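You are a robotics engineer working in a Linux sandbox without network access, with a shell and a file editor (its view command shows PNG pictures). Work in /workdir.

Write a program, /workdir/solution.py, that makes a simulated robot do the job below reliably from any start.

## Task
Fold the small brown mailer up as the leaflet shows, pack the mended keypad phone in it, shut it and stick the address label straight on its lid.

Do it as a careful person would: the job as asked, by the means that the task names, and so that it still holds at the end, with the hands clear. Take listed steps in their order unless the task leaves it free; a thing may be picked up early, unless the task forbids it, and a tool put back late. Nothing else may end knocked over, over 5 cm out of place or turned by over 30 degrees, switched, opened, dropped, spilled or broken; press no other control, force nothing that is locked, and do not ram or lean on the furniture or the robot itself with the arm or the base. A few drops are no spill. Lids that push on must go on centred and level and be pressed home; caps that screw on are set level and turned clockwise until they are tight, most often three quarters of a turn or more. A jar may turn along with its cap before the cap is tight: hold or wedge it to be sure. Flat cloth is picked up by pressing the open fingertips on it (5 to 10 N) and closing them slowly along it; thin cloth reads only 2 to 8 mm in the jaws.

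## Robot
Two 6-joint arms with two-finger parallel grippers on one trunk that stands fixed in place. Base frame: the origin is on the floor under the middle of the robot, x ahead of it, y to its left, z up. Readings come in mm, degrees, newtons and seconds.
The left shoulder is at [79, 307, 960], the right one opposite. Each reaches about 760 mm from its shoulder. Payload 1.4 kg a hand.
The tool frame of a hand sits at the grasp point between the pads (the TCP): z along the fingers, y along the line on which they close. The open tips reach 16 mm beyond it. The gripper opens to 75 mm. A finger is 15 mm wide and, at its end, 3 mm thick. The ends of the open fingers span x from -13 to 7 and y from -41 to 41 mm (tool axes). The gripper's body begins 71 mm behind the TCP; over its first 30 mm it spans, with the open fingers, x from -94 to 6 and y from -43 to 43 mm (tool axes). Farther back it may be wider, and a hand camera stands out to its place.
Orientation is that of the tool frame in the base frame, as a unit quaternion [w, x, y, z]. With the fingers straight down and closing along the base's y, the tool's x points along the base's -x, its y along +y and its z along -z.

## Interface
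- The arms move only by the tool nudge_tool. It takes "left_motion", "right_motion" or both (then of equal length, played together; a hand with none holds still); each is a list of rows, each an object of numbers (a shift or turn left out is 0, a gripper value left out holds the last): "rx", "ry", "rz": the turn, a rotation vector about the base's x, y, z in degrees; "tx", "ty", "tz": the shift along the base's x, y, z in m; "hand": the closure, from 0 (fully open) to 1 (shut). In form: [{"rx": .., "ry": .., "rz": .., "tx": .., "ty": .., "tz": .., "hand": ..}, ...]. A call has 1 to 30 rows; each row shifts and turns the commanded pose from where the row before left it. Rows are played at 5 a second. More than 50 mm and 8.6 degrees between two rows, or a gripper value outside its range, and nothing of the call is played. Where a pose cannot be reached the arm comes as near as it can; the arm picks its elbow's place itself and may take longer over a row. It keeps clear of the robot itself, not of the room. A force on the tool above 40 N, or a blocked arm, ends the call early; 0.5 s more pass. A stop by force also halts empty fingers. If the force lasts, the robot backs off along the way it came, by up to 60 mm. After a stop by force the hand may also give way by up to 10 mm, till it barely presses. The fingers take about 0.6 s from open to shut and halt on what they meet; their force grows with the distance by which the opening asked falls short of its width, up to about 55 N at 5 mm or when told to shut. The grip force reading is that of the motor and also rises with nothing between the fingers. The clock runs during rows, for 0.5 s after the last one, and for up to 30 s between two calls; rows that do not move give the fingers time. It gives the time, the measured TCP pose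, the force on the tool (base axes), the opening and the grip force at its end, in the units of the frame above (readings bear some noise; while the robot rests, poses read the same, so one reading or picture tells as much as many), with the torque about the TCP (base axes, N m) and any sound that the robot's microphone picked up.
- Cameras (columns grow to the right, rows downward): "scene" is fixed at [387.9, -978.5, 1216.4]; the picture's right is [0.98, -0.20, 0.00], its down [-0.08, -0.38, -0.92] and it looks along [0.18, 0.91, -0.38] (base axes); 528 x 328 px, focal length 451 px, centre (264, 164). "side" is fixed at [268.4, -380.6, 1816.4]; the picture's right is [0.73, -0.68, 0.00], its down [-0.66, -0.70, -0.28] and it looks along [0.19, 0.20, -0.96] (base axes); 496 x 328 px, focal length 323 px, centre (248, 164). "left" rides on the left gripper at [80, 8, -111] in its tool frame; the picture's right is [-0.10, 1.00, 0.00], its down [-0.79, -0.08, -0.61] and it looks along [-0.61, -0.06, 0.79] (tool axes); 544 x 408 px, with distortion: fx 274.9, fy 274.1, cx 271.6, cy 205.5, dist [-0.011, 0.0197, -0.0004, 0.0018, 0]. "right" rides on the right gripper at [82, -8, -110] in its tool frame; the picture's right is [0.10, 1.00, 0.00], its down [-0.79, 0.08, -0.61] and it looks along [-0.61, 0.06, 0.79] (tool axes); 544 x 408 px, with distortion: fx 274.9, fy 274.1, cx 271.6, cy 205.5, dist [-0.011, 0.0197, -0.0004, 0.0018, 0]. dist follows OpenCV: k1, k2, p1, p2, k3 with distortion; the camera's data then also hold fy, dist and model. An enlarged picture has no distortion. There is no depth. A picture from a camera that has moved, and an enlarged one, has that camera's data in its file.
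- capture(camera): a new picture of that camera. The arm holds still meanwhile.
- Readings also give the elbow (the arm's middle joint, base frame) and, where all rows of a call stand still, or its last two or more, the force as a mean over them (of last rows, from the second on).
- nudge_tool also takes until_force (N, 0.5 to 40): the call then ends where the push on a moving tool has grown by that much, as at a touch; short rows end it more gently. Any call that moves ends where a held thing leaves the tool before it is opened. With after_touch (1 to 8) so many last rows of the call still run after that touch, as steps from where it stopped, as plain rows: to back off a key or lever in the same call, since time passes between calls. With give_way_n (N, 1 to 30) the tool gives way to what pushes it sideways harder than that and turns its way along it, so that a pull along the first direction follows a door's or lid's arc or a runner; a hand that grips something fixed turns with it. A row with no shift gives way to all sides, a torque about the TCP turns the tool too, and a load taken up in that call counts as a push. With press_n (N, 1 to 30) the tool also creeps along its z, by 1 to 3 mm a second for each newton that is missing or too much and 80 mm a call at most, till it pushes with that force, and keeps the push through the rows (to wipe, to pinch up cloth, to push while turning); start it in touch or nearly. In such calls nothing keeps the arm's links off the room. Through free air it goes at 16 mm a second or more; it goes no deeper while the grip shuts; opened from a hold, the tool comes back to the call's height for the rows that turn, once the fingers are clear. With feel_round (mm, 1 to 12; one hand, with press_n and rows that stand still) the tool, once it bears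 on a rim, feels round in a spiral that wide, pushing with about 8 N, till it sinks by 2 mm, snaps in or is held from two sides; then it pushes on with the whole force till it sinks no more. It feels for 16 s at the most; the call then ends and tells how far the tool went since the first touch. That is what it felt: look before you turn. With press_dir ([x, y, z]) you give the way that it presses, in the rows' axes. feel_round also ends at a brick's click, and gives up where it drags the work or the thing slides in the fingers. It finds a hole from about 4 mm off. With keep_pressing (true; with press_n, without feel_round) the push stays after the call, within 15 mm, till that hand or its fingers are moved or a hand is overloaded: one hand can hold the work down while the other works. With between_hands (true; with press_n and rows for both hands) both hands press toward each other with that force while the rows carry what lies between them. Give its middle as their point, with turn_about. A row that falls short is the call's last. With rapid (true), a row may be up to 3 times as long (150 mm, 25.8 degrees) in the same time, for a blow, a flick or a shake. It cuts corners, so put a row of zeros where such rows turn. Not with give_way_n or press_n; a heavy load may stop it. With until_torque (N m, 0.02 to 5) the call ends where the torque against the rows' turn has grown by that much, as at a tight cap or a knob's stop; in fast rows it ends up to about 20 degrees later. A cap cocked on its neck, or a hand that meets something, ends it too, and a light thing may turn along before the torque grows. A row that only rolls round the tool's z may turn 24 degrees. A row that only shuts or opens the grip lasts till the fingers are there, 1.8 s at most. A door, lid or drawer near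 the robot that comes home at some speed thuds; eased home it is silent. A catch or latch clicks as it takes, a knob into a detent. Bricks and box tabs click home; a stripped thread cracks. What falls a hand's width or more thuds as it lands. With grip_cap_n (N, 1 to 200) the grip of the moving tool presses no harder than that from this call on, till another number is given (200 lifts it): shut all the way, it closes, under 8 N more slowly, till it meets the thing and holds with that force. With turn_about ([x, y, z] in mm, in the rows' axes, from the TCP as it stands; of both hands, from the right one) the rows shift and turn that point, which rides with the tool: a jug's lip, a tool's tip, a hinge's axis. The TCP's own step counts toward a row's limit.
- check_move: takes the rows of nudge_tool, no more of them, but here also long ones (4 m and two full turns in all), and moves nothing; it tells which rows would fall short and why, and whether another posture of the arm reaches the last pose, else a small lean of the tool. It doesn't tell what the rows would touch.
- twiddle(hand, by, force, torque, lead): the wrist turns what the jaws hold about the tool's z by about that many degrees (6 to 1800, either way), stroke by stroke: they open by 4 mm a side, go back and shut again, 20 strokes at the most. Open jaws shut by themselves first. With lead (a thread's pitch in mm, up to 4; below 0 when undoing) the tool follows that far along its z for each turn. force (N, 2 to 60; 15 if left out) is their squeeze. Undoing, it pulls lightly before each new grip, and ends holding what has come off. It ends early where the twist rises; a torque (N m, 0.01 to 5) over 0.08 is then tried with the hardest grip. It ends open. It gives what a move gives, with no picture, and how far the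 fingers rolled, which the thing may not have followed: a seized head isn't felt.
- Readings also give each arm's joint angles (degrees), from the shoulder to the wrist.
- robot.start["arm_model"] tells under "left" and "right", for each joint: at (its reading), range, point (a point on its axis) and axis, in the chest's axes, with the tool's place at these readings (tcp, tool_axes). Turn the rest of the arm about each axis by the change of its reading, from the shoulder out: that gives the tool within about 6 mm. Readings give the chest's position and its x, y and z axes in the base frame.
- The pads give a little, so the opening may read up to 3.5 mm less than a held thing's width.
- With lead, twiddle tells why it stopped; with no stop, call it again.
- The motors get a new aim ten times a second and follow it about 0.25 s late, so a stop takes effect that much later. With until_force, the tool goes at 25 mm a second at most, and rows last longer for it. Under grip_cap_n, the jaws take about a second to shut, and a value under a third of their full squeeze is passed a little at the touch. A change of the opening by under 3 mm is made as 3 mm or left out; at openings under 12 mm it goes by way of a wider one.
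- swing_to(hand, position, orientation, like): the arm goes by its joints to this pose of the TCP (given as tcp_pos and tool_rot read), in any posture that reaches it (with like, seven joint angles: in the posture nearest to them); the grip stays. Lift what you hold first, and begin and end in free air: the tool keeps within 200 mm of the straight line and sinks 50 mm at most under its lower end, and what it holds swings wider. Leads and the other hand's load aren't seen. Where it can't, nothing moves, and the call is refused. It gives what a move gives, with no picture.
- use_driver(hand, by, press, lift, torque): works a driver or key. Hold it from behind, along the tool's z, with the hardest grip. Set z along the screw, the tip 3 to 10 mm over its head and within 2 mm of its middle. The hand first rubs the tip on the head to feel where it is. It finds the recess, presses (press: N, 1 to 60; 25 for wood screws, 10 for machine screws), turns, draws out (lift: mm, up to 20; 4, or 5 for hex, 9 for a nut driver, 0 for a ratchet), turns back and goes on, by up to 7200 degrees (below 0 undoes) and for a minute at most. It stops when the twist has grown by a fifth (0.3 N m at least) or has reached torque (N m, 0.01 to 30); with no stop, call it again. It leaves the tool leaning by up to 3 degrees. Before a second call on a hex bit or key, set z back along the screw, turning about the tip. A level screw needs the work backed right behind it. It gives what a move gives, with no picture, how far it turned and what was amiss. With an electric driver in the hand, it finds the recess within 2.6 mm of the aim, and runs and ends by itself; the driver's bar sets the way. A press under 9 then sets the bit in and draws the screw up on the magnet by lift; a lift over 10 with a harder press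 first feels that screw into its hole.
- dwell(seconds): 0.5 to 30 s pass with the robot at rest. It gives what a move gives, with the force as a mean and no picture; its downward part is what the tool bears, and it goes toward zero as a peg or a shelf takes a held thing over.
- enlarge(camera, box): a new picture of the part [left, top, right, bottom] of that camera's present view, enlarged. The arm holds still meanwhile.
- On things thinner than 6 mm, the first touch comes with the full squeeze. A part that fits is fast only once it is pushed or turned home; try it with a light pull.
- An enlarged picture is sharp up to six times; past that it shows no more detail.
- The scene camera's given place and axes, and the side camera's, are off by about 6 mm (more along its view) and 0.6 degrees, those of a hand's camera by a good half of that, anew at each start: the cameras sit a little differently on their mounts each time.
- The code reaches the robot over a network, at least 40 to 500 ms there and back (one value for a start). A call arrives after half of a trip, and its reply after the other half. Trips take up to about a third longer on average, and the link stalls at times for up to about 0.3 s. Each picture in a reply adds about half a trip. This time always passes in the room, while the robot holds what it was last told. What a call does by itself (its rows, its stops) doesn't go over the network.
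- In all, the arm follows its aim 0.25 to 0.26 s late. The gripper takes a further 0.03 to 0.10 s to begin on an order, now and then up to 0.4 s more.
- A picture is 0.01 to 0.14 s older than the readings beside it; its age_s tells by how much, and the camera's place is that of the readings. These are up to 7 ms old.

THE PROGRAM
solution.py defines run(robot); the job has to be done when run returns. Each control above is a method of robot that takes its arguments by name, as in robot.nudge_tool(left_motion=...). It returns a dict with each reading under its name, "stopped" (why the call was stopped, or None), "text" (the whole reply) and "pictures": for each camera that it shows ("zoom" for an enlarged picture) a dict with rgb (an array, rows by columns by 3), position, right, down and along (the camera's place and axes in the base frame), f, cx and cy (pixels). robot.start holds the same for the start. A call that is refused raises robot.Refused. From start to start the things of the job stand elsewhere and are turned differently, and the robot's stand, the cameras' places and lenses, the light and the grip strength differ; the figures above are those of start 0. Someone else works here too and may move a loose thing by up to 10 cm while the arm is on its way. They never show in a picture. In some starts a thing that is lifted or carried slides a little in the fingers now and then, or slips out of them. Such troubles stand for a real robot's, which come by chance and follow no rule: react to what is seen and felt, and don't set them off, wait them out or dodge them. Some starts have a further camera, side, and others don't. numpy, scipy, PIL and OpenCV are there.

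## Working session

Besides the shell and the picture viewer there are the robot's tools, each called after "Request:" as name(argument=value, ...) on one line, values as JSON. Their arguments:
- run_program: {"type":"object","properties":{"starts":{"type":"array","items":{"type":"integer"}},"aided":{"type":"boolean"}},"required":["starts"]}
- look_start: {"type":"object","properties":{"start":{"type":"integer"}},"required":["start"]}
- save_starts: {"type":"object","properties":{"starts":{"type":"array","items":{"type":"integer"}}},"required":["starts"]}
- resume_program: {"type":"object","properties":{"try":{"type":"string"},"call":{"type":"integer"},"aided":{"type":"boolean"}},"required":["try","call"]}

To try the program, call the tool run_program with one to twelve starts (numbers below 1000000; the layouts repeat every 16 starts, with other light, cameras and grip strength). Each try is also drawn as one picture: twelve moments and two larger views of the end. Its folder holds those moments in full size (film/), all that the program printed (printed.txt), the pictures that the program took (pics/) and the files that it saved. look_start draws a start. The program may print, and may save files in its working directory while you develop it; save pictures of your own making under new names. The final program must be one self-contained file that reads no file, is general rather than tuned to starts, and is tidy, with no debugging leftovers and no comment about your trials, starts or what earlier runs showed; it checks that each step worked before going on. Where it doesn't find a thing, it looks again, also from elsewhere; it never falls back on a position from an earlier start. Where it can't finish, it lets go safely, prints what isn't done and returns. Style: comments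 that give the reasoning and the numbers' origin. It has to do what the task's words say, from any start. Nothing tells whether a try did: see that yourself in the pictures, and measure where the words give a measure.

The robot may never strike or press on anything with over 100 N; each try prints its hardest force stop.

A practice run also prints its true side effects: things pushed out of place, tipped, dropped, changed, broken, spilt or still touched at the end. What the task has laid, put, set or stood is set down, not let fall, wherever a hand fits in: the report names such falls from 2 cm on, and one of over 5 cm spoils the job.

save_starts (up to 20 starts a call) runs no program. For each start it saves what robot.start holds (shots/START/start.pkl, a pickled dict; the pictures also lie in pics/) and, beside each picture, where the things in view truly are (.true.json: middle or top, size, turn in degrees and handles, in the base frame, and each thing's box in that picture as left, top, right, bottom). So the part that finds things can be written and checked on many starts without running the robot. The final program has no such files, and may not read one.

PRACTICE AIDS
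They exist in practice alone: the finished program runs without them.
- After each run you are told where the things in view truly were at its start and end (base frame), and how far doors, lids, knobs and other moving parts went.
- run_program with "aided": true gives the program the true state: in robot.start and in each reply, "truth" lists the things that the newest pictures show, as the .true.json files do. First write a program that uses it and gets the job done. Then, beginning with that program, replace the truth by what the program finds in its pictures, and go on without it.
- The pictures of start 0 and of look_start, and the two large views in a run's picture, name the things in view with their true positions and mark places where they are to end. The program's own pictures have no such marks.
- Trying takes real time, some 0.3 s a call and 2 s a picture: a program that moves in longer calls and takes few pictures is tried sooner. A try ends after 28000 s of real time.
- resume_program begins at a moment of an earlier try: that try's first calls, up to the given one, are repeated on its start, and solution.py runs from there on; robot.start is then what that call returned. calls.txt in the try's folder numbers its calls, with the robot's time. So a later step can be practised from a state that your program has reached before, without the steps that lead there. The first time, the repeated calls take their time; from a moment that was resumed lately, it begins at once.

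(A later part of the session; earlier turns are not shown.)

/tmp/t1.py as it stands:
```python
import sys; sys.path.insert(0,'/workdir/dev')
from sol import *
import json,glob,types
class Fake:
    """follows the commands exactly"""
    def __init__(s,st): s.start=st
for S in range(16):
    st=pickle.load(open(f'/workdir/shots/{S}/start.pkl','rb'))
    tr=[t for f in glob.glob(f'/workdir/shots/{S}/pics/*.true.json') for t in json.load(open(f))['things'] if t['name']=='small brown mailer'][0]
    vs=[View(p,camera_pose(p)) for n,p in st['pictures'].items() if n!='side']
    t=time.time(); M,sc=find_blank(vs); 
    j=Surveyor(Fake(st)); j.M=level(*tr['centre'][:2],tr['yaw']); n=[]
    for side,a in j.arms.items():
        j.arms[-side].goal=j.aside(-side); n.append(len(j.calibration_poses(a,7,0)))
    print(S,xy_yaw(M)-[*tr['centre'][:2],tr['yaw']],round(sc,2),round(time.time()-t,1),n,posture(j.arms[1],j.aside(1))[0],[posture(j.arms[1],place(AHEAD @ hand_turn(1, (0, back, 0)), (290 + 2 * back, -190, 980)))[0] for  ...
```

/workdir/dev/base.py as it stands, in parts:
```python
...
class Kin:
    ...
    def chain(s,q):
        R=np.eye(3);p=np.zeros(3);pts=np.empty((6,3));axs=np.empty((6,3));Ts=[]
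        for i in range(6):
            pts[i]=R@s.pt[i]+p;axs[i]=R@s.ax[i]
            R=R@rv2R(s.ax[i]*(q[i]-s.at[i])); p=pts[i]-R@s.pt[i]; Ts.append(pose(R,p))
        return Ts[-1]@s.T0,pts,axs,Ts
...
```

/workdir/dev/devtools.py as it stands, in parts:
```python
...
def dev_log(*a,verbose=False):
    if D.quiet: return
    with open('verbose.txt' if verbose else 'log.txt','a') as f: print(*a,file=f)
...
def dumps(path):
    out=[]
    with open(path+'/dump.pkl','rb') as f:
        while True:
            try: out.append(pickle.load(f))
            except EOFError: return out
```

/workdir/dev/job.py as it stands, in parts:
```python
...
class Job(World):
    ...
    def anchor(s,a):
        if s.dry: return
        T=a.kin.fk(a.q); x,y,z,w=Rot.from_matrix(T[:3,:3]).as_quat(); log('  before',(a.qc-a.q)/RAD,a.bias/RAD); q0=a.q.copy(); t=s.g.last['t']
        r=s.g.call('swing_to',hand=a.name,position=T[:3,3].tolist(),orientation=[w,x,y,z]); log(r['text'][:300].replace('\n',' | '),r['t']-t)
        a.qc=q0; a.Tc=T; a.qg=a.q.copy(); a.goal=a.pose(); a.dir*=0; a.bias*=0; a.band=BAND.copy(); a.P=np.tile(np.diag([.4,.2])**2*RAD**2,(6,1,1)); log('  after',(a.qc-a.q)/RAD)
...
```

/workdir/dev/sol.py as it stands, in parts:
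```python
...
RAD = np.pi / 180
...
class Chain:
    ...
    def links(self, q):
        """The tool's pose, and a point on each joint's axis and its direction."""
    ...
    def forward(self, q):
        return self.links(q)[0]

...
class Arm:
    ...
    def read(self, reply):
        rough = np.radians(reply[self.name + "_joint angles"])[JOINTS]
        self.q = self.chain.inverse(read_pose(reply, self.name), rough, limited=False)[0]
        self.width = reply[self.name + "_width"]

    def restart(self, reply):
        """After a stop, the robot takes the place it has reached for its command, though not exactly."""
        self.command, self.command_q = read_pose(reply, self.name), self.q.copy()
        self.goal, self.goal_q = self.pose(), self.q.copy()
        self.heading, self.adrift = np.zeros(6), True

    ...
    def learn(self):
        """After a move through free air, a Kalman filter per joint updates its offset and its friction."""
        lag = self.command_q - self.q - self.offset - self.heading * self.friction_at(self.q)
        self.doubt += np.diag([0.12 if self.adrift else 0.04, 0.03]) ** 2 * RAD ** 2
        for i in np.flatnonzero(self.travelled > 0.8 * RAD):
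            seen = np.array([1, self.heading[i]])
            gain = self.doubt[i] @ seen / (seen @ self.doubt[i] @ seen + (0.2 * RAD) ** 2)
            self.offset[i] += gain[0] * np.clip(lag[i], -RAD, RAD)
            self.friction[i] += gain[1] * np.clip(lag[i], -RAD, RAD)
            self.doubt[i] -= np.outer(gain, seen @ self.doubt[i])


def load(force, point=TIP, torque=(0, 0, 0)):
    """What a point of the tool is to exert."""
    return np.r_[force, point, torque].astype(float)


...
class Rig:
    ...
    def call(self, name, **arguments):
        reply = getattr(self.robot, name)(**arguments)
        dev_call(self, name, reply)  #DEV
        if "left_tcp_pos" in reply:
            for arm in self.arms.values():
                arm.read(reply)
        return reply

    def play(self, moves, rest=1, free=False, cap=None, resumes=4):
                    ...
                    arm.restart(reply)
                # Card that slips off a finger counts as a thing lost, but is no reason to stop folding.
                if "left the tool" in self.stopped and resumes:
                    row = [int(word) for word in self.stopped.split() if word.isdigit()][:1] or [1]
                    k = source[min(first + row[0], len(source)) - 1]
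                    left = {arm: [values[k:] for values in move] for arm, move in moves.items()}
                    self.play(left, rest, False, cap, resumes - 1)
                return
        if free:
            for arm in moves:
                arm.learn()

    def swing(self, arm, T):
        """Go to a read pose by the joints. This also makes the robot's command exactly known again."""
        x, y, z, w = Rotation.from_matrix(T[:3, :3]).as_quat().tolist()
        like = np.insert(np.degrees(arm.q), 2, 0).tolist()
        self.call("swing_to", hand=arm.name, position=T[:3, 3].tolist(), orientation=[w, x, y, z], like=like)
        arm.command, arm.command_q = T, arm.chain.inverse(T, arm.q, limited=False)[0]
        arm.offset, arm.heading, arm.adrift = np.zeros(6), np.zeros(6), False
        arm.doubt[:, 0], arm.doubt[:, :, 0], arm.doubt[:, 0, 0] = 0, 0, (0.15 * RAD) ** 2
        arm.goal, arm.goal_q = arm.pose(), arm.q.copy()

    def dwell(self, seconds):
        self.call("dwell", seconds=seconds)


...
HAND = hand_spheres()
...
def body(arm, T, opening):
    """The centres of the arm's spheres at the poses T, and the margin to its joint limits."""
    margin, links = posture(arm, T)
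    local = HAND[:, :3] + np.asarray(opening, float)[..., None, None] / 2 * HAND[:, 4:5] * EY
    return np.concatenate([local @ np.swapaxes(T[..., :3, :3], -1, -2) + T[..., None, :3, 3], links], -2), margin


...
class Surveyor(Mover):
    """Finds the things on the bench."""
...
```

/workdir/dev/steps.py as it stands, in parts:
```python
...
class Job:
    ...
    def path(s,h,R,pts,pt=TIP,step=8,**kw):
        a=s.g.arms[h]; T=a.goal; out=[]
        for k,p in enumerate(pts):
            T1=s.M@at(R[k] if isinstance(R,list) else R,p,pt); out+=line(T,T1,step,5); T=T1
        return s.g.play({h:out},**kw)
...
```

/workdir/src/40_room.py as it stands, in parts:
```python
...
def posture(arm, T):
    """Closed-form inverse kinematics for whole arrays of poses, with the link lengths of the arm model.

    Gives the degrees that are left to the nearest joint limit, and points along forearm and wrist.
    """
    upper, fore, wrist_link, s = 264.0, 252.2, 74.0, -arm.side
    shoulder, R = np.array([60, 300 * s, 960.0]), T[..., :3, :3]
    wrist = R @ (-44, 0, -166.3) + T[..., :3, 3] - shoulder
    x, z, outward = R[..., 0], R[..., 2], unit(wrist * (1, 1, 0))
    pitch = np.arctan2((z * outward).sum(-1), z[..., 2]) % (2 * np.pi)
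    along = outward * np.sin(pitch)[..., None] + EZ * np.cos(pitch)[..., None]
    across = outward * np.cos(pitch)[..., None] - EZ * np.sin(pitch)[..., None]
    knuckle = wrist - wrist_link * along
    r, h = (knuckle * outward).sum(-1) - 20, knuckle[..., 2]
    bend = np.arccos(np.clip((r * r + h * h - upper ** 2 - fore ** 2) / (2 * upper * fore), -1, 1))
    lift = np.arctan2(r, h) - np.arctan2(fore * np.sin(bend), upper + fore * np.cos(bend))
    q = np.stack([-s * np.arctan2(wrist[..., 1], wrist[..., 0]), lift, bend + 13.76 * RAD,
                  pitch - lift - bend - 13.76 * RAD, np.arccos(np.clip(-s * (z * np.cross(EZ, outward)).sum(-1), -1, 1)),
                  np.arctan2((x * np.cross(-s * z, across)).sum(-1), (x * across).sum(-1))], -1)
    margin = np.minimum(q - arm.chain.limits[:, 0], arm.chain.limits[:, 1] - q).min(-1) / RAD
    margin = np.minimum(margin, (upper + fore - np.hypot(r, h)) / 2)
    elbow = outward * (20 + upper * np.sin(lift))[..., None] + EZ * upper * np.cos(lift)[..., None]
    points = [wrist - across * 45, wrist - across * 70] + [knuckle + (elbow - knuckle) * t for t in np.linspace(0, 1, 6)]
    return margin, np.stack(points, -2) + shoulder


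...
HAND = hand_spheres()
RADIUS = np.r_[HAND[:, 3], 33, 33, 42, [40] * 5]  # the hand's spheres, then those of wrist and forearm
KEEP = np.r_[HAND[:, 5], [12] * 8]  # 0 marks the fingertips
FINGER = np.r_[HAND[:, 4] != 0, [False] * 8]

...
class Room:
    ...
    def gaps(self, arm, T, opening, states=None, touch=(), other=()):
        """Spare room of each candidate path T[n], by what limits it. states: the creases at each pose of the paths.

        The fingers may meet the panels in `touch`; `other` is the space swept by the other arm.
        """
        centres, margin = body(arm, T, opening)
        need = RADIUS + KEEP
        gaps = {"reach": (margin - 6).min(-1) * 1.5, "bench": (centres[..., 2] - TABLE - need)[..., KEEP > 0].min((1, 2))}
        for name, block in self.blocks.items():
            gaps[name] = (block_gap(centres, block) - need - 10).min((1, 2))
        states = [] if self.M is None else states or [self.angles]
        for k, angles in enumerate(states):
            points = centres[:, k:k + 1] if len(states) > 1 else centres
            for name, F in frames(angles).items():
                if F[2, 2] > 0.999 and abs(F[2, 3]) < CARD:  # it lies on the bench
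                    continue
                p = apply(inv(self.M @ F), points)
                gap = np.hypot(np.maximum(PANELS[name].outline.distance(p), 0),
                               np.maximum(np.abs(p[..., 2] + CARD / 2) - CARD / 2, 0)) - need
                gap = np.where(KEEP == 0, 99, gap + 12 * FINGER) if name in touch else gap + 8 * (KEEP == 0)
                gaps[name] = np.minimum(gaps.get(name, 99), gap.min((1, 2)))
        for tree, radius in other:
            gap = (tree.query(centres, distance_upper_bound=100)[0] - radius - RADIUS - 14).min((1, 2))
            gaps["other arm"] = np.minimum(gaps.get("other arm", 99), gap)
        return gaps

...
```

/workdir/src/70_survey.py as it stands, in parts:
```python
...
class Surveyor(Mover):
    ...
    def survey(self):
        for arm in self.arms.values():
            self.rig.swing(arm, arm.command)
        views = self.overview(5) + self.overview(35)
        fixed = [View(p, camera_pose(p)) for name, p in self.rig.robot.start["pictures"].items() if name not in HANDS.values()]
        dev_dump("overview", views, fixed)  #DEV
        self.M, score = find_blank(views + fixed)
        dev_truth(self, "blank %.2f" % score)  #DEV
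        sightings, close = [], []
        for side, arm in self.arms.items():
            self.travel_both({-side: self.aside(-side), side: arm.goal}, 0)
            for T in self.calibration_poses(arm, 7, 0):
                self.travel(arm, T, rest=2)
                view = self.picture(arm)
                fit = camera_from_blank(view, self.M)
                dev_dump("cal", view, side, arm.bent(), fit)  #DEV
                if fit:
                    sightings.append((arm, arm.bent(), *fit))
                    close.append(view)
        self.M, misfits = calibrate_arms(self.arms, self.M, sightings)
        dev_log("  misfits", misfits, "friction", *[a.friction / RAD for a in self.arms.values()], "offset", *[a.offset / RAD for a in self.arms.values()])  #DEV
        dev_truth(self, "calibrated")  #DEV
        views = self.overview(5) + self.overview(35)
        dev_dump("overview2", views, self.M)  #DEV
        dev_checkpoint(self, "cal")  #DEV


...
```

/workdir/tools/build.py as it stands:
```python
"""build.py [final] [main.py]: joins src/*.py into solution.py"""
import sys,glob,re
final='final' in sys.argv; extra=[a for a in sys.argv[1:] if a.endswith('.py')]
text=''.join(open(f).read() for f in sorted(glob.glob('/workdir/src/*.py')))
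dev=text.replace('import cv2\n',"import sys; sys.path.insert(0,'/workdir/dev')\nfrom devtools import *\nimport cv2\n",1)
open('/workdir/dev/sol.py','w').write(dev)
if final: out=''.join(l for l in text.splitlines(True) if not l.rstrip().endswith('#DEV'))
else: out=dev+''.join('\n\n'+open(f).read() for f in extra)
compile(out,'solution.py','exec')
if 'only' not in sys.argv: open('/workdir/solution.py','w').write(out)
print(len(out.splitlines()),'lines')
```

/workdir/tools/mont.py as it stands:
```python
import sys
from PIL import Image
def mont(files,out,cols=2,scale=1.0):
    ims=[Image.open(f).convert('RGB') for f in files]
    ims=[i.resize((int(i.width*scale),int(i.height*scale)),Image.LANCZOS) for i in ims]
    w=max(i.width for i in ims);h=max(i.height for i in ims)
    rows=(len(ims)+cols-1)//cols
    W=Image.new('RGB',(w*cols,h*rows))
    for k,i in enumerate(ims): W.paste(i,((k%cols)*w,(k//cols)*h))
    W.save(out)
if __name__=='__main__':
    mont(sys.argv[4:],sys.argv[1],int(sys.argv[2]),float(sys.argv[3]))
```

Request:
run_program(starts=[0,1,2,3], aided=true)

```text
start 0: the program ran to its end; ended at 63 s after 44 calls; force stops 0; side effects: none; picture: runs/068_start0/film.png
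truly, at the start (base frame, mm): small brown mailer middle [400.0, -111.0, 741.0], turned -90.0 degrees; mended keypad phone middle [604.0, 136.0, 748.0], turned -133.0 degrees; small brown mailer inside top [404.0, -111.0, 743.0], turned -90.0 degrees; address label middle [486.0, -431.0, 815.0], turned -94.0 degrees; small brown mailer right inner wall middle [400.0, -283.0, 741.0], turned to 0.0 degrees (shut 90.0, open 0.0); label feeder middle [524.0, -433.0, 777.0], turned -94.0 degrees; small brown mailer right front ear middle [323.0, -224.0, 741.0], turned to -0.0 degrees (shut 90.0, open 0.0); small brown mailer right wall top middle [400.0, -256.0, 741.0], turned to 0.0 degrees (shut 90.0, open 0.0); small brown mailer right outer wall middle [400.0, -228.0, 741.0], turned to 0.0 degrees (shut 90.0, open 0.0); small brown mailer left inner wall middle [400.0, 61.0, 741.0], turned to 0.0 degrees (shut 90.0, open 0.0)
truly, at the end (base frame, mm): small brown mailer middle [400.0, -111.0, 741.0], turned -90.0 degrees; mended keypad phone middle [604.0, 136.0, 748.0], turned -133.0 degrees; small brown mailer inside top [404.0, -111.0, 743.0], turned -90.0 degrees; address label middle [486.0, -431.0, 815.0], turned -94.0 degrees; small brown mailer front wall middle [322.0, -111.0, 741.0], turned to 0.0 degrees (shut 90.0, open 0.0); small brown mailer left front ear middle [324.0, 2.0, 741.0], turned to -0.0 degrees (shut 90.0, open 0.0); small brown mailer right front ear middle [323.0, -224.0, 741.0], turned to -0.0 degrees (shut 90.0, open 0.0); small brown mailer left outer wall middle [400.0, 7.0, 741.0], turned to 0.0 degrees (shut 90.0, open 0.0); small brown mailer left wall top middle [400.0, 34.0, 741.0], turned to 0.0 degrees (shut 90.0, open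 0.0); small brown mailer right outer wall middle [400.0, -228.0, 741.0], turned to 0.0 degrees (shut 90.0, open 0.0); small brown mailer left inner wall middle [400.0, 61.0, 741.0], turned to 0.0 degrees (shut 90.0, open 0.0); small brown mailer right wall top middle [400.0, -256.0, 741.0], turned to 0.0 degrees (shut 90.0, open 0.0); small brown mailer right inner wall middle [400.0, -283.0, 741.0], turned to 0.0 degrees (shut 90.0, open 0.0); small brown mailer back wall middle [478.0, -111.0, 741.0], turned to -0.0 degrees (shut 90.0, open 0.0); small brown mailer left back ear middle [477.0, 2.0, 741.0], turned to 0.0 degrees (shut 90.0, open 0.0); small brown mailer right back ear middle [477.0, -224.0, 741.0], turned to 0.0 degrees (shut 90.0, open 0.0)
truly, parts that move: small brown mailer right inner wall turns from 90 (shut) to 0 (open) degrees: 0 at the start, 0 to 0 on the way, 0 at the end; small brown mailer right front ear turns from 90 (shut) to 0 (open) degrees: -0 at the start, -0 to -0 on the way, -0 at the end; small brown mailer right wall top turns from 90 (shut) to 0 (open) degrees: 0 at the start, 0 to 0 on the way, 0 at the end; small brown mailer right outer wall turns from 90 (shut) to 0 (open) degrees: 0 at the start, 0 to 0 on the way, 0 at the end; small brown mailer left inner wall turns from 90 (shut) to 0 (open) degrees: 0 at the start, 0 to 0 on the way, 0 at the end; small brown mailer front wall turns from 90 (shut) to 0 (open) degrees: 0 at the start, 0 to 0 on the way, 0 at the end; small brown mailer right back ear turns from 90 (shut) to 0 (open) degrees: 0 at the start, 0 to 0 on the way, 0 at the end; small brown mailer left wall top turns from 90 (shut) to 0 (open) degrees: 0 at the start, 0 to 0 on the way, 0 at the end

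start 1: the program ran to its end; ended at 72 s after 44 calls; force stops 0; side effects: none; picture: runs/068_start1/film.png
truly, at the start (base frame, mm): small brown mailer middle [451.0, -70.0, 741.0], turned -163.0 degrees; mended keypad phone middle [386.0, 217.0, 748.0], turned 10.0 degrees; small brown mailer inside top [452.0, -74.0, 743.0], turned -163.0 degrees; address label middle [596.0, -310.0, 815.0], turned -122.0 degrees; small brown mailer right front ear middle [320.0, -30.0, 741.0], turned to -0.0 degrees (shut 90.0, open 0.0); small brown mailer front wall middle [428.0, 4.0, 741.0], turned to 0.0 degrees (shut 90.0, open 0.0); small brown mailer right inner wall middle [287.0, -120.0, 741.0], turned to -0.0 degrees (shut 90.0, open 0.0); small brown mailer right wall top middle [312.0, -112.0, 741.0], turned to -0.0 degrees (shut 90.0, open 0.0); small brown mailer right outer wall middle [339.0, -104.0, 741.0], turned to -0.0 degrees (shut 90.0, open 0.0); small brown mailer right back ear middle [365.0, -177.0, 741.0], turned to 0.0 degrees (shut 90.0, open 0.0); small brown mailer right lid wing middle [402.0, -248.0, 741.0], turned to 0.0 degrees (shut 90.0, open 0.0); small brown mailer left front ear middle [537.0, 36.0, 741.0], turned to -0.0 degrees (shut 90.0, open 0.0); small brown mailer back wall middle [474.0, -145.0, 741.0], turned to -0.0 degrees (shut 90.0, open 0.0); small brown mailer lid middle [496.0, -218.0, 741.0], turned to -0.0 degrees (shut 90.0, open 0.0); small brown mailer left outer wall middle [563.0, -36.0, 741.0], turned to -0.0 degrees (shut 90.0, open 0.0); small brown mailer left wall top middle [590.0, -28.0, 741.0], turned to 0.0 degrees (shut 90.0, open 0.0)
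truly, at the end (base frame, mm): small brown mailer middle [451.0, -70.0, 741.0], turned -163.0 degrees; mended keypad phone middle [386.0, 217.0, 748.0], turned 10.0 degrees; small brown mailer inside top [452.0, -74.0, 743.0], turned -163.0 degrees; address label middle [596.0, -310.0, 815.0], turned -122.0 degrees; small brown mailer right back ear middle [365.0, -177.0, 741.0], turned to 0.0 degrees (shut 90.0, open 0.0); small brown mailer right outer wall middle [339.0, -104.0, 741.0], turned to -0.0 degrees (shut 90.0, open 0.0); small brown mailer right wall top middle [312.0, -112.0, 741.0], turned to -0.0 degrees (shut 90.0, open 0.0); small brown mailer right inner wall middle [287.0, -120.0, 741.0], turned to -0.0 degrees (shut 90.0, open 0.0); small brown mailer back wall middle [474.0, -145.0, 741.0], turned to -0.0 degrees (shut 90.0, open 0.0); small brown mailer lid middle [496.0, -218.0, 741.0], turned to -0.0 degrees (shut 90.0, open 0.0); small brown mailer front wall middle [428.0, 4.0, 741.0], turned to 0.0 degrees (shut 90.0, open 0.0); small brown mailer right front ear middle [320.0, -30.0, 741.0], turned to -0.0 degrees (shut 90.0, open 0.0); small brown mailer tuck flap middle [517.0, -288.0, 741.0], turned to 0.0 degrees (shut 90.0, open 0.0); small brown mailer left front ear middle [537.0, 36.0, 741.0], turned to -0.0 degrees (shut 90.0, open 0.0); small brown mailer left lid wing middle [591.0, -191.0, 741.0], turned to 0.0 degrees (shut 90.0, open 0.0); small brown mailer left back ear middle [582.0, -111.0, 741.0], turned to 0.0 degrees (shut 90.0, open 0.0)
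truly, parts that move: small brown mailer right front ear turns from 90 (shut) to 0 (open) degrees: -0 at the start, -0 to -0 on the way, -0 at the end; small brown mailer front wall turns from 90 (shut) to 0 (open) degrees: 0 at the start, 0 to 0 on the way, 0 at the end; small brown mailer right inner wall turns from 90 (shut) to 0 (open) degrees: -0 at the start, -0 to -0 on the way, -0 at the end; small brown mailer right wall top turns from 90 (shut) to 0 (open) degrees: -0 at the start, -0 to -0 on the way, -0 at the end; small brown mailer right outer wall turns from 90 (shut) to 0 (open) degrees: -0 at the start, -0 to -0 on the way, -0 at the end; small brown mailer right back ear turns from 90 (shut) to 0 (open) degrees: 0 at the start, 0 to 0 on the way, 0 at the end; small brown mailer right lid wing turns from 90 (shut) to 0 (open) degrees: 0 at the start, 0 to 0 on the way, 0 at the end; small brown mailer left front ear turns from 90 (shut) to 0 (open) degrees: -0 at the start, -0 to -0 on the way, -0 at the end

start 2: the program ran to its end; ended at 85 s after 44 calls; force stops 0; side effects: none; picture: runs/068_start2/film.png
truly, at the start (base frame, mm): small brown mailer middle [384.0, 17.0, 741.0], turned 117.0 degrees; mended keypad phone middle [402.0, 243.0, 748.0], turned -157.0 degrees; small brown mailer inside top [380.0, 15.0, 743.0], turned 117.0 degrees; address label middle [354.0, -321.0, 815.0], turned -101.0 degrees; small brown mailer right wall top middle [319.0, 147.0, 741.0], turned to 0.0 degrees (shut 90.0, open 0.0); small brown mailer right front ear middle [402.0, 153.0, 741.0], turned to -0.0 degrees (shut 90.0, open 0.0); small brown mailer right inner wall middle [307.0, 171.0, 741.0], turned to 0.0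 degrees (shut 90.0, open 0.0); small brown mailer right outer wall middle [331.0, 122.0, 741.0], turned to 0.0 degrees (shut 90.0, open 0.0); small brown mailer right back ear middle [264.0, 84.0, 741.0], turned to 0.0 degrees (shut 90.0, open 0.0); small brown mailer front wall middle [453.0, 52.0, 741.0], turned to 0.0 degrees (shut 90.0, open 0.0); small brown mailer lid middle [246.0, -52.0, 741.0], turned to -0.0 degrees (shut 90.0, open 0.0); small brown mailer left lid wing middle [289.0, -141.0, 741.0], turned to 0.0 degrees (shut 90.0, open 0.0); small brown mailer tuck flap middle [181.0, -85.0, 741.0], turned to -0.0 degrees (shut 90.0, open 0.0); small brown mailer back wall middle [314.0, -18.0, 741.0], turned to -0.0 degrees (shut 90.0, open 0.0); small brown mailer left back ear middle [366.0, -118.0, 741.0], turned to 0.0 degrees (shut 90.0, open 0.0); small brown mailer right lid wing middle [200.0, 36.0, 741.0], turned to 0.0 degrees (shut 90.0, open 0.0)
truly, at the end (base frame, mm): small brown mailer middle [384.0, 17.0, 741.0], turned 117.0 degrees; mended keypad phone middle [402.0, 243.0, 748.0], turned -157.0 degrees; small brown mailer inside top [380.0, 15.0, 743.0], turned 117.0 degrees; address label middle [354.0, -321.0, 815.0], turned -101.0 degrees; small brown mailer right inner wall middle [307.0, 171.0, 741.0], turned to 0.0 degrees (shut 90.0, open 0.0); small brown mailer right wall top middle [319.0, 147.0, 741.0], turned to 0.0 degrees (shut 90.0, open 0.0); small brown mailer left back ear middle [366.0, -118.0, 741.0], turned to 0.0 degrees (shut 90.0, open 0.0); label feeder middle [391.0, -328.0, 777.0], turned -101.0 degrees; small brown mailer right front ear middle [402.0, 153.0, 741.0], turned to -0.0 degrees (shut 90.0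, open 0.0); small brown mailer right outer wall middle [331.0, 122.0, 741.0], turned to 0.0 degrees (shut 90.0, open 0.0); small brown mailer left lid wing middle [289.0, -141.0, 741.0], turned to 0.0 degrees (shut 90.0, open 0.0); small brown mailer left inner wall middle [461.0, -136.0, 741.0], turned to 0.0 degrees (shut 90.0, open 0.0); small brown mailer left wall top middle [449.0, -112.0, 741.0], turned to 0.0 degrees (shut 90.0, open 0.0); small brown mailer left outer wall middle [437.0, -88.0, 741.0], turned to -0.0 degrees (shut 90.0, open 0.0); small brown mailer right back ear middle [264.0, 84.0, 741.0], turned to 0.0 degrees (shut 90.0, open 0.0); small brown mailer lid middle [246.0, -52.0, 741.0], turned to -0.0 degrees (shut 90.0, open 0.0)
truly, parts that move: small brown mailer right wall top turns from 90 (shut) to 0 (open) degrees: 0 at the start, 0 to 0 on the way, 0 at the end; small brown mailer right front ear turns from 90 (shut) to 0 (open) degrees: -0 at the start, -0 to -0 on the way, -0 at the end; small brown mailer right inner wall turns from 90 (shut) to 0 (open) degrees: 0 at the start, 0 to 0 on the way, 0 at the end; small brown mailer right outer wall turns from 90 (shut) to 0 (open) degrees: 0 at the start, 0 to 0 on the way, 0 at the end; small brown mailer right back ear turns from 90 (shut) to 0 (open) degrees: 0 at the start, 0 to 0 on the way, 0 at the end; small brown mailer front wall turns from 90 (shut) to 0 (open) degrees: 0 at the start, 0 to 0 on the way, 0 at the end; small brown mailer lid turns from 90 (shut) to 0 (open) degrees: -0 at the start, -0 to -0 on the way, -0 at the end; small brown mailer left lid wing turns from 90 (shut) to 0 (open) degrees: 0 at the start, 0 to 0 on the way, 0 at the end

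start 3: the program ran to its end; ended at 81 s after 44 calls; force stops 0; side effects: none; picture: runs/068_start3/film.png
truly, at the start (base frame, mm): small brown mailer middle [346.0, -104.0, 741.0], turned 108.0 degrees; mended keypad phone middle [341.0, 186.0, 748.0], turned 172.0 degrees; small brown mailer inside top [343.0, -105.0, 743.0], turned 108.0 degrees; address label middle [389.0, -367.0, 815.0], turned -98.0 degrees; small brown mailer right inner wall middle [294.0, 60.0, 741.0], turned to 0.0 degrees (shut 90.0, open 0.0); small brown mailer right wall top middle [302.0, 34.0, 741.0], turned to 0.0 degrees (shut 90.0, open 0.0); small brown mailer right outer wall middle [310.0, 8.0, 741.0], turned to -0.0 degrees (shut 90.0, open 0.0); small brown mailer right back ear middle [239.0, -20.0, 741.0], turned to 0.0 degrees (shut 90.0, open 0.0); small brown mailer right front ear middle [385.0, 27.0, 741.0], turned to -0.0 degrees (shut 90.0, open 0.0); small brown mailer left back ear middle [308.0, -235.0, 741.0], turned to 0.0 degrees (shut 90.0, open 0.0); small brown mailer right lid wing middle [168.0, -57.0, 741.0], turned to 0.0 degrees (shut 90.0, open 0.0); small brown mailer left outer wall middle [383.0, -216.0, 741.0], turned to -0.0 degrees (shut 90.0, open 0.0); small brown mailer left wall top middle [391.0, -242.0, 741.0], turned to 0.0 degrees (shut 90.0, open 0.0); small brown mailer left lid wing middle [228.0, -246.0, 741.0], turned to 0.0 degrees (shut 90.0, open 0.0); small brown mailer left inner wall middle [399.0, -267.0, 741.0], turned to 0.0 degrees (shut 90.0, open 0.0); label feeder middle [427.0, -372.0, 777.0], turned -98.0 degrees
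truly, at the end (base frame, mm): small brown mailer middle [346.0, -104.0, 741.0], turned 108.0 degrees; mended keypad phone middle [341.0, 186.0, 748.0], turned 172.0 degrees; small brown mailer inside top [343.0, -105.0, 743.0], turned 108.0 degrees; address label middle [389.0, -367.0, 815.0], turned -98.0 degrees; small brown mailer left outer wall middle [383.0, -216.0, 741.0], turned to -0.0 degrees (shut 90.0, open 0.0); small brown mailer left wall top middle [391.0, -242.0, 741.0], turned to 0.0 degrees (shut 90.0, open 0.0); small brown mailer left back ear middle [308.0, -235.0, 741.0], turned to 0.0 degrees (shut 90.0, open 0.0); small brown mailer left front ear middle [454.0, -188.0, 741.0], turned to -0.0 degrees (shut 90.0, open 0.0); small brown mailer left inner wall middle [399.0, -267.0, 741.0], turned to 0.0 degrees (shut 90.0, open 0.0); small brown mailer back wall middle [272.0, -128.0, 741.0], turned to -0.0 degrees (shut 90.0, open 0.0); small brown mailer front wall middle [420.0, -80.0, 741.0], turned to 0.0 degrees (shut 90.0, open 0.0); small brown mailer right inner wall middle [294.0, 60.0, 741.0], turned to 0.0 degrees (shut 90.0, open 0.0); label feeder middle [427.0, -372.0, 777.0], turned -98.0 degrees; small brown mailer left lid wing middle [228.0, -246.0, 741.0], turned to 0.0 degrees (shut 90.0, open 0.0); small brown mailer right front ear middle [385.0, 27.0, 741.0], turned to -0.0 degrees (shut 90.0, open 0.0); small brown mailer right wall top middle [302.0, 34.0, 741.0], turned to 0.0 degrees (shut 90.0, open 0.0)
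truly, parts that move: small brown mailer right inner wall turns from 90 (shut) to 0 (open) degrees: 0 at the start, 0 to 0 on the way, 0 at the end; small brown mailer right wall top turns from 90 (shut) to 0 (open) degrees: 0 at the start, 0 to 0 on the way, 0 at the end; small brown mailer right outer wall turns from 90 (shut) to 0 (open) degrees: -0 at the start, -0 to -0 on the way, -0 at the end; small brown mailer right back ear turns from 90 (shut) to 0 (open) degrees: 0 at the start, 0 to 0 on the way, 0 at the end; small brown mailer right front ear turns from 90 (shut) to 0 (open) degrees: -0 at the start, -0 to -0 on the way, -0 at the end; small brown mailer left back ear turns from 90 (shut) to 0 (open) degrees: 0 at the start, 0 to 0 on the way, 0 at the end; small brown mailer right lid wing turns from 90 (shut) to 0 (open) degrees: 0 at the start, 0 to 0 on the way, 0 at the end; small brown mailer left outer wall turns from 90 (shut) to 0 (open) degrees: -0 at the start, -0 to -0 on the way, -0 at the end
```

```bash
cd /workdir; for d in $(ls -d runs/* | tail -4); do echo $d; stat -c '%y' $d/solution.py $d/log.txt | cut -c12-19 | xargs; cat $d/log.txt; tail -3 $d/printed.txt; done
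```

```text
runs/068_start0
00:52:19 00:53:08
[blank 0.64 #8 t7 wall7 cpu1] [ 396.8 -107.4  -92. ] err [-3.2  3.6 -2. ] 
  note#33 right hand out of reach, approached as far as the arm can: row 8 (row 8: the arm would meet the robot's body; short by 6.0 mm and 4.0 degrees)
  note#37 right hand out of reach, approached as far as the arm can: row 4 (row 4: joint 4 at its end (1 is at the shoulder); short by 11.0 mm and 4.0 degrees)
  misfits [ 0.5  1.7  0.7  0.5  0.5  0.5  0.6  0.7  2.2  2.1  9.7 25.  15.2  2.7] friction [0.2 1.2 0.9 0.8 0.8 0.8] [0.1 1.4 1.4 0.7 0.5 1.3] offset [-0.1 -0.  -0.1 -0.2 -0.  -0.1] [-0.3 -0.  -0.3 -0.3 -0.4  0.6]
[calibrated #38 t59 wall45 cpu3] [ 407.9 -112.6  -90.5] err [ 7.9 -1.6 -0.5] 
  note#39 right hand out of reach, approached as far as the arm can: row 8 (row 8: the arm would meet the robot's body; short by 6.0 mm and 4.0 degrees) | the right forearm leant on something, up to 4 N
  note#42 right hand out of reach, approached as far as the arm can: row 2 (row 2: joint 4 at its end (1 is at the shoulder); short by 10.0 mm and 6.0 degrees) | the right forearm leant on something, up to 4 N
runs/068_start1
00:52:20 00:53:08
[blank 0.32 #8 t6 wall7 cpu1] [ 459.8  -54.6 -164. ] err [ 8.8 15.4 -1. ] 
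  note#18 left hand out of reach, approached as far as the arm can: row 11 (row 11: the arm would meet the robot's body; short by 8.0 mm and 5.0 degrees)
  note#22 left hand out of reach, approached as far as the arm can: row 9 (row 9: joint 4 at its end (1 is at the shoulder); short by 12.0 mm and 3.0 degrees)
  misfits [ 1.1  8.   2.   2.6 16.1  9.4 13.6  1.1  0.5  0.6  0.2  0.3  1.4] friction [0.4 0.8 0.8 0.9 1.2 0.9] [0.2 1.1 1.1 0.7 0.8 0.6] offset [-0.4 -0.4 -0.1  0.  -0.4  0.3] [-0.  -0.1 -0.2 -0.1  0.   0. ]
[calibrated #38 t66 wall48 cpu3] [ 440.   -67.1 -162.9] err [-11.    2.9   0.1] 
runs/068_start2
00:52:20 00:53:13
[blank 0.44 #8 t8 wall8 cpu1] [383.4  26.6 120. ] err [-0.6  9.6  3. ] 
  misfits [0.8 0.6 1.5 0.5 0.6 0.6 0.4 1.5 1.  0.8 0.8 0.7 1.1 0.5] friction [0.4 1.  1.  1.  0.9 0.8] [0.4 1.1 1.  0.9 0.9 0.9] offset [ 0.1  0.1 -0.4  0.1 -0.1 -0.1] [-0.  -0.  -0.2 -0.  -0.  -0.2]
[calibrated #38 t76 wall53 cpu3] [383.6  15.4 116.1] err [-0.4 -1.6 -0.9] 
runs/068_start3
00:52:19 00:53:11
[blank 0.69 #8 t7 wall8 cpu1] [ 349.6 -102.4  108. ] err [ 3.6  1.6 -0. ] 
  note#35 right hand out of reach, approached as far as the arm can: row 15 (row 15: the arm would meet the robot's body; short by 3.0 mm and 2.0 degrees)
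  misfits [0.4 0.9 0.6 0.3 0.6 0.6 1.4 1.3 1.5 0.6 1.7 2.9 3.7] friction [0.4 1.1 1.  0.9 0.8 0.7] [0.4 1.  1.  0.8 0.7 1.2] offset [-0.1 -0.2 -0.2  0.  -0.1 -0.2] [-0.3 -0.3  0.4 -0.3 -0.2  0. ]
[calibrated #38 t73 wall51 cpu3] [ 339.3 -104.2  108.3] err [-6.7 -0.2  0.3] 
```

```bash
cd /workdir; ls runs/068_start0 | xargs; sed -n '33p' runs/068_start0/calls.txt | cut -c1-400; cat > /tmp/t2.py <<'EOF'
import sys; sys.path.insert(0,'/workdir/dev')
from sol import *
import types
for S in (0,1,3):
    st=pickle.load(open(f'/workdir/shots/{S}/start.pkl','rb')); j=Surveyor(types.SimpleNamespace(start=st))
    for tag,n,a,tr in dumps(f'/workdir/runs/068_start{S}'):
        if tag=='cal' and a[1]==(1 if S!=1 else -1):
            arm=j.arms[a[1]]; T=arm.chain.forward(a[2]); P,m=body(arm,T,0); _,pts,_=arm.chain.links(a[2])
            cam=P[len(HAND)-1]; seg=lambda p,q,x:np.linalg.norm(np.linspace(p,q,30)-x,axis=1).min()
            print(S,n,np.degrees(a[2]),T[:3,3],'cam',cam,'fore %.0f upper %.0f'%(seg(pts[2],pts[3],cam),seg(pts[1],pts[2],cam)),'wrist',pts[4],a[3] is not None)
print(np.degrees(arm.chain.limits).T)
EOF
cd /tmp/dry; python3 /tmp/t2.py; cd /workdir; python3 tools/mont.py view/a.png 4 0.8 runs/068_start0/film/*0[5-9]*.png runs/068_start0/film/*1[0-2]*.png; ls runs/068_start0/film | xargs
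```

```text
calls.txt ck_44.pkl dump.pkl film film.png log.txt pics printed.txt solution.py verbose.txt
33 55.5 s nudge_tool
0 26 [ 28.4   8.8 114.   47.6  92.7 -77.4] [ 373.3 -188.1  902.1] cam [ 376.7 -277.5 1021. ] fore 176 upper 288 wrist [ 367.9 -133.5 1072.1] True
0 28 [  8.1 -50.9 153.1  42.8  84.3 -58.4] [ 248.8 -294.1  920.9] cam [ 160.1 -394.1  986.3] fore 183 upper 129 wrist [ 200.7 -279.9 1095.4] True
0 30 [  2.6  36.6  77.8  75.2  61.5 -27.2] [ 405.3 -222.4  905.3] cam [ 346.8 -317.8 1003.4] fore 149 upper 190 wrist [ 511.6 -279.1 1045.9] True
0 32 [ 73.4 -25.2 142.3  58.2 131.9  -7.7] [ 206.5 -213.   943.7] cam [ 111.  -283.5 1033.5] fore 140 upper 60 wrist [ 116.8 -109.9 1070. ] True
0 34 [ 39.4 -38.6 146.3  39.3 111.5 -10.3] [ 252.7 -230.   935.6] cam [ 128.6 -294.   987.1] fore 169 upper 60 wrist [ 199.4 -185.5 1108.2] True
0 36 [ 76.9  13.7 108.6  76.1 134.5  26.6] [ 209.5 -109.7  953. ] cam [  87.4 -139.3 1032.9] fore 149 upper 122 wrist [ 136.    27.1 1053.9] True
0 38 [ 71.   32.7  84.1  88.5 129.2  31.7] [234.  -62.4 944.4] cam [ 115.2  -64.1 1034. ] fore 129 upper 148 wrist [ 194.1   90.  1041. ] True
1 11 [ 15.7  15.  104.4  38.7  62.6 -90.9] [456.4 149.9 922.6] cam [470.  284.5 984.5] fore 200 upper 372 wrist [ 440.9  193.  1092.8] True
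1 13 [ 49.8  48.3  55.6  67.6  95.6 -56.9] [410.4 -32.7 898.1] cam [ 414.8   57.7 1016.2] fore 165 upper 257 wrist [ 395.4  -96.5 1067.6] True
1 15 [ -8.8  22.2  90.9  78.   49.9 -52.9] [368.5 266.5 948.8] cam [ 305.8  389.4 1004.7] fore 182 upper 208 wrist [ 448.6  360.2 1083.1] True
1 17 [ 69.8   0.8 135.9  12.7 123.  -22.3] [263.2  50.5 889.9] cam [183.1 160.1 950.9] fore 164 upper 168 wrist [ 166.    11.8 1042.8] True
1 19 [ 34.9 -36.8 152.2  22.9  79.   -0.6] [234.  140.6 913.8] cam [129.6 242.5 943.2] fore 178 upper 72 wrist [ 214.   192.6 1091.3] True
1 21 [34.  38.1 83.2 48.1 71.2 26.3] [373.    1.8 863.1] cam [290.4  59.5 972.6] fore 159 upper 243 wrist [ 454.4   33.5 1026.2] True
1 23 [ 73.9  61.7  35.2  86.5 117.2  75.6] [ 229.  -148.   874.6] cam [  98.6 -167.2  943.5] fore 189 upper 267 wrist [ 209.2 -216.8 1038.4] True
3 26 [ 15.3  17.2 100.7  68.8  73.6 -92.1] [ 362.9 -212.5  906. ] cam [ 407.3 -322.9  995.4] fore 193 upper 307 wrist [ 419.9 -201.8 1072.3] True
3 28 [ 26.3 -16.2 148.   23.4  82.8 -79.8] [ 307.2 -202.7  870. ] cam [ 298.5 -319.5  961.7] fore 185 upper 222 wrist [ 271.6 -195.5 1044.5] True
3 30 [-24.4  -7.1 133.2  68.7  56.3 -71.7] [ 218.  -308.7  902. ] cam [ 149.9 -427.2  960.9] fore 202 upper 139 wrist [ 278.7 -399.2 1044.7] True
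3 32 [ 60.2 -10.5 137.4  48.4 112.6 -19.7] [ 217.1 -181.3  896.1] cam [ 154.9 -252.5 1011.1] fore 158 upper 97 wrist [ 183.7  -83.5 1050.1] True
3 34 [43.2 32.2 83.4 74.6 94.5 12.8] [297.7 -81.5 902.6] cam [ 231.5 -104.  1034. ] fore 129 upper 165 wrist [ 376.    -3.6 1052. ] True
3 36 [  4.1 -24.2 155.4  29.5  59.6  24.5] [ 219.4 -188.5  875.2] cam [ 105.8 -226.   963.8] fore 163 upper 77 wrist [ 257.  -286.  1028.1] True
3 38 [ 36.7  19.3 107.3  55.8  87.2  48.6] [276.  -87.3 874.1] cam [197.8 -70.8 999.6] fore 172 upper 226 wrist [ 361.3  -75.1 1035.4] True
[[-148.  -88.    2.  -88.    2. -118.]
 [ 173.  118.  175.   88.  178.  118.]]
00_0s.png 01_7s.png 02_14s.png 03_19s.png 04_27s.png 05_33s.png 06_33s.png 07_39s.png 08_45s.png 09_53s.png 10_59s.png 11_63s.png
```

```bash
cd /workdir && cat > tools/ed.py <<'EOF'
"""edit helper: sub(file, old, new)"""
import glob
def sub(f,old,new,n=1):
    p=glob.glob(f'/workdir/src/{f}*')[0]; s=open(p).read(); assert s.count(old)>=1 and (n==0 or s.count(old)==n),(s.count(old),old); open(p,'w').write(s.replace(old,new))
def cut(f,start,end,new):
    """replaces from start up to (not including) end"""
    p=glob.glob(f'/workdir/src/{f}*')[0]; s=open(p).read(); assert s.count(start)==1,(s.count(start),start); i=s.index(start); j=s.index(end,i+len(start)) if end else len(s); open(p,'w').write(s[:i]+new+s[j:])
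EOF
cat > /tmp/e.py <<'EOF'
import sys; sys.path.insert(0,'/workdir/tools')
from ed import *
cut('30','    def swing(self','    def dwell','''    def anchor(self, arm):
        """Rows are relative, so after a stop the robot's command is not exactly known. A swing sets it anew."""
        arm.command_q = arm.command_q - arm.offset
        arm.command = arm.chain.forward(arm.command_q)
        x, y, z, w = Rotation.from_matrix(arm.command[:3, :3]).as_quat().tolist()
        try:
            self.call("swing_to", hand=arm.name, position=arm.command[:3, 3].tolist(), orientation=[w, x, y, z],
                      like=np.insert(np.degrees(arm.command_q), 2, 0).tolist())
        except self.robot.Refused as refusal:
            dev_log("  swing refused", refusal)  #DEV
            arm.restart(self.call("dwell", seconds=0.5))
            return
        arm.offset, arm.adrift = np.zeros(6), False
        arm.doubt[:, 0], arm.doubt[:, :, 0], arm.doubt[:, 0, 0] = 0, 0, (0.15 * RAD) ** 2
        dev_log("  anchored", arm.name, *[(a.command_q - a.q) / RAD for a in self.arms.values()], verbose=True)  #DEV

''')
sub('30','''        if free:
            for arm in moves:
                arm.learn()
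''','''        for arm in moves:
            arm.adrift |= f"{arm.name} hand out of reach" in self.heard
            if free and arm.adrift and not arm.load[:3].any():
                self.anchor(arm)
            elif free:
                arm.learn()
''')
sub('30','np.diag([0.12 if self.adrift else 0.04, 0.03])','np.diag([0.05, 0.03])')
sub('40','points along forearm and wrist.','points along wrist, forearm and upper arm.')
sub('40','''    return margin, np.stack(points, -2) + shoulder''','''    return margin, np.stack(points + [elbow * t for t in (0.75, 0.5, 0.25, 0)], -2) + shoulder''')
sub('40','''42, [40] * 5]  # the hand's spheres, then those of wrist and forearm
KEEP = np.r_[HAND[:, 5], [12] * 8]''','''42, [40] * 9]  # the hand's spheres, then those of the arm
KEEP = np.r_[HAND[:, 5], [12] * 12]''')
sub('40','[False] * 8]','[False] * 12]')
sub('40','''        for name, block in self.blocks.items():''','''        camera = centres[..., len(HAND) - 1:len(HAND), :]  # the one part of the hand that can meet its own upper arm
        gaps["own arm"] = np.linalg.norm(camera - centres[..., -5:, :], axis=-1).min((1, 2)) - 100
        for name, block in self.blocks.items():''')
sub('70','self.rig.swing(arm, arm.command)','self.rig.anchor(arm)')
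EOF
python3 /tmp/e.py && python3 tools/build.py && cd /tmp/dry && python3 /tmp/t1.py | cut -c1-60 | tail -5; cat /workdir/runs/068_start2/verbose.txt | tail -8
```

```text
953 lines
11 [-4.2 -4.5  0. ] 0.56 0.4 [7, 7] 16.243538003333683 [np.f
12 [6.9 3.  1. ] 0.57 0.5 [7, 7] 16.243538003333683 [np.floa
13 [ 1.9 -8.3  2. ] 0.51 0.3 [7, 7] 16.243538003333683 [np.f
14 [-5.1  1.3  1. ] 0.55 0.5 [7, 7] 16.243538003333683 [np.f
15 [2.6 7.  1. ] 0.43 0.4 [7, 7] 16.243538003333683 [np.floa
  blank fit 287 0.1
  blank fit 183 0.1
  blank fit 211 0.08
  blank fit 169 0.07
  blank fit 202 0.12
  blank fit 225 0.1
  cal [ 0.1 -0.2  0.6 -1.7 -1.4 -2.6  0.6  3.8 -2.3  0.1 -0.1  0.  -2.7  1.9  1.2  0.2 -0.5 -0. ] [-0.6  0.4  0.3  1.  -0.1  2.7  0.9 -6.9 -3.6 -0.3  0.   0.1  2.6 -0.7 -1.8  0.1 -1.2 -0.1]
== ck cal 44
```

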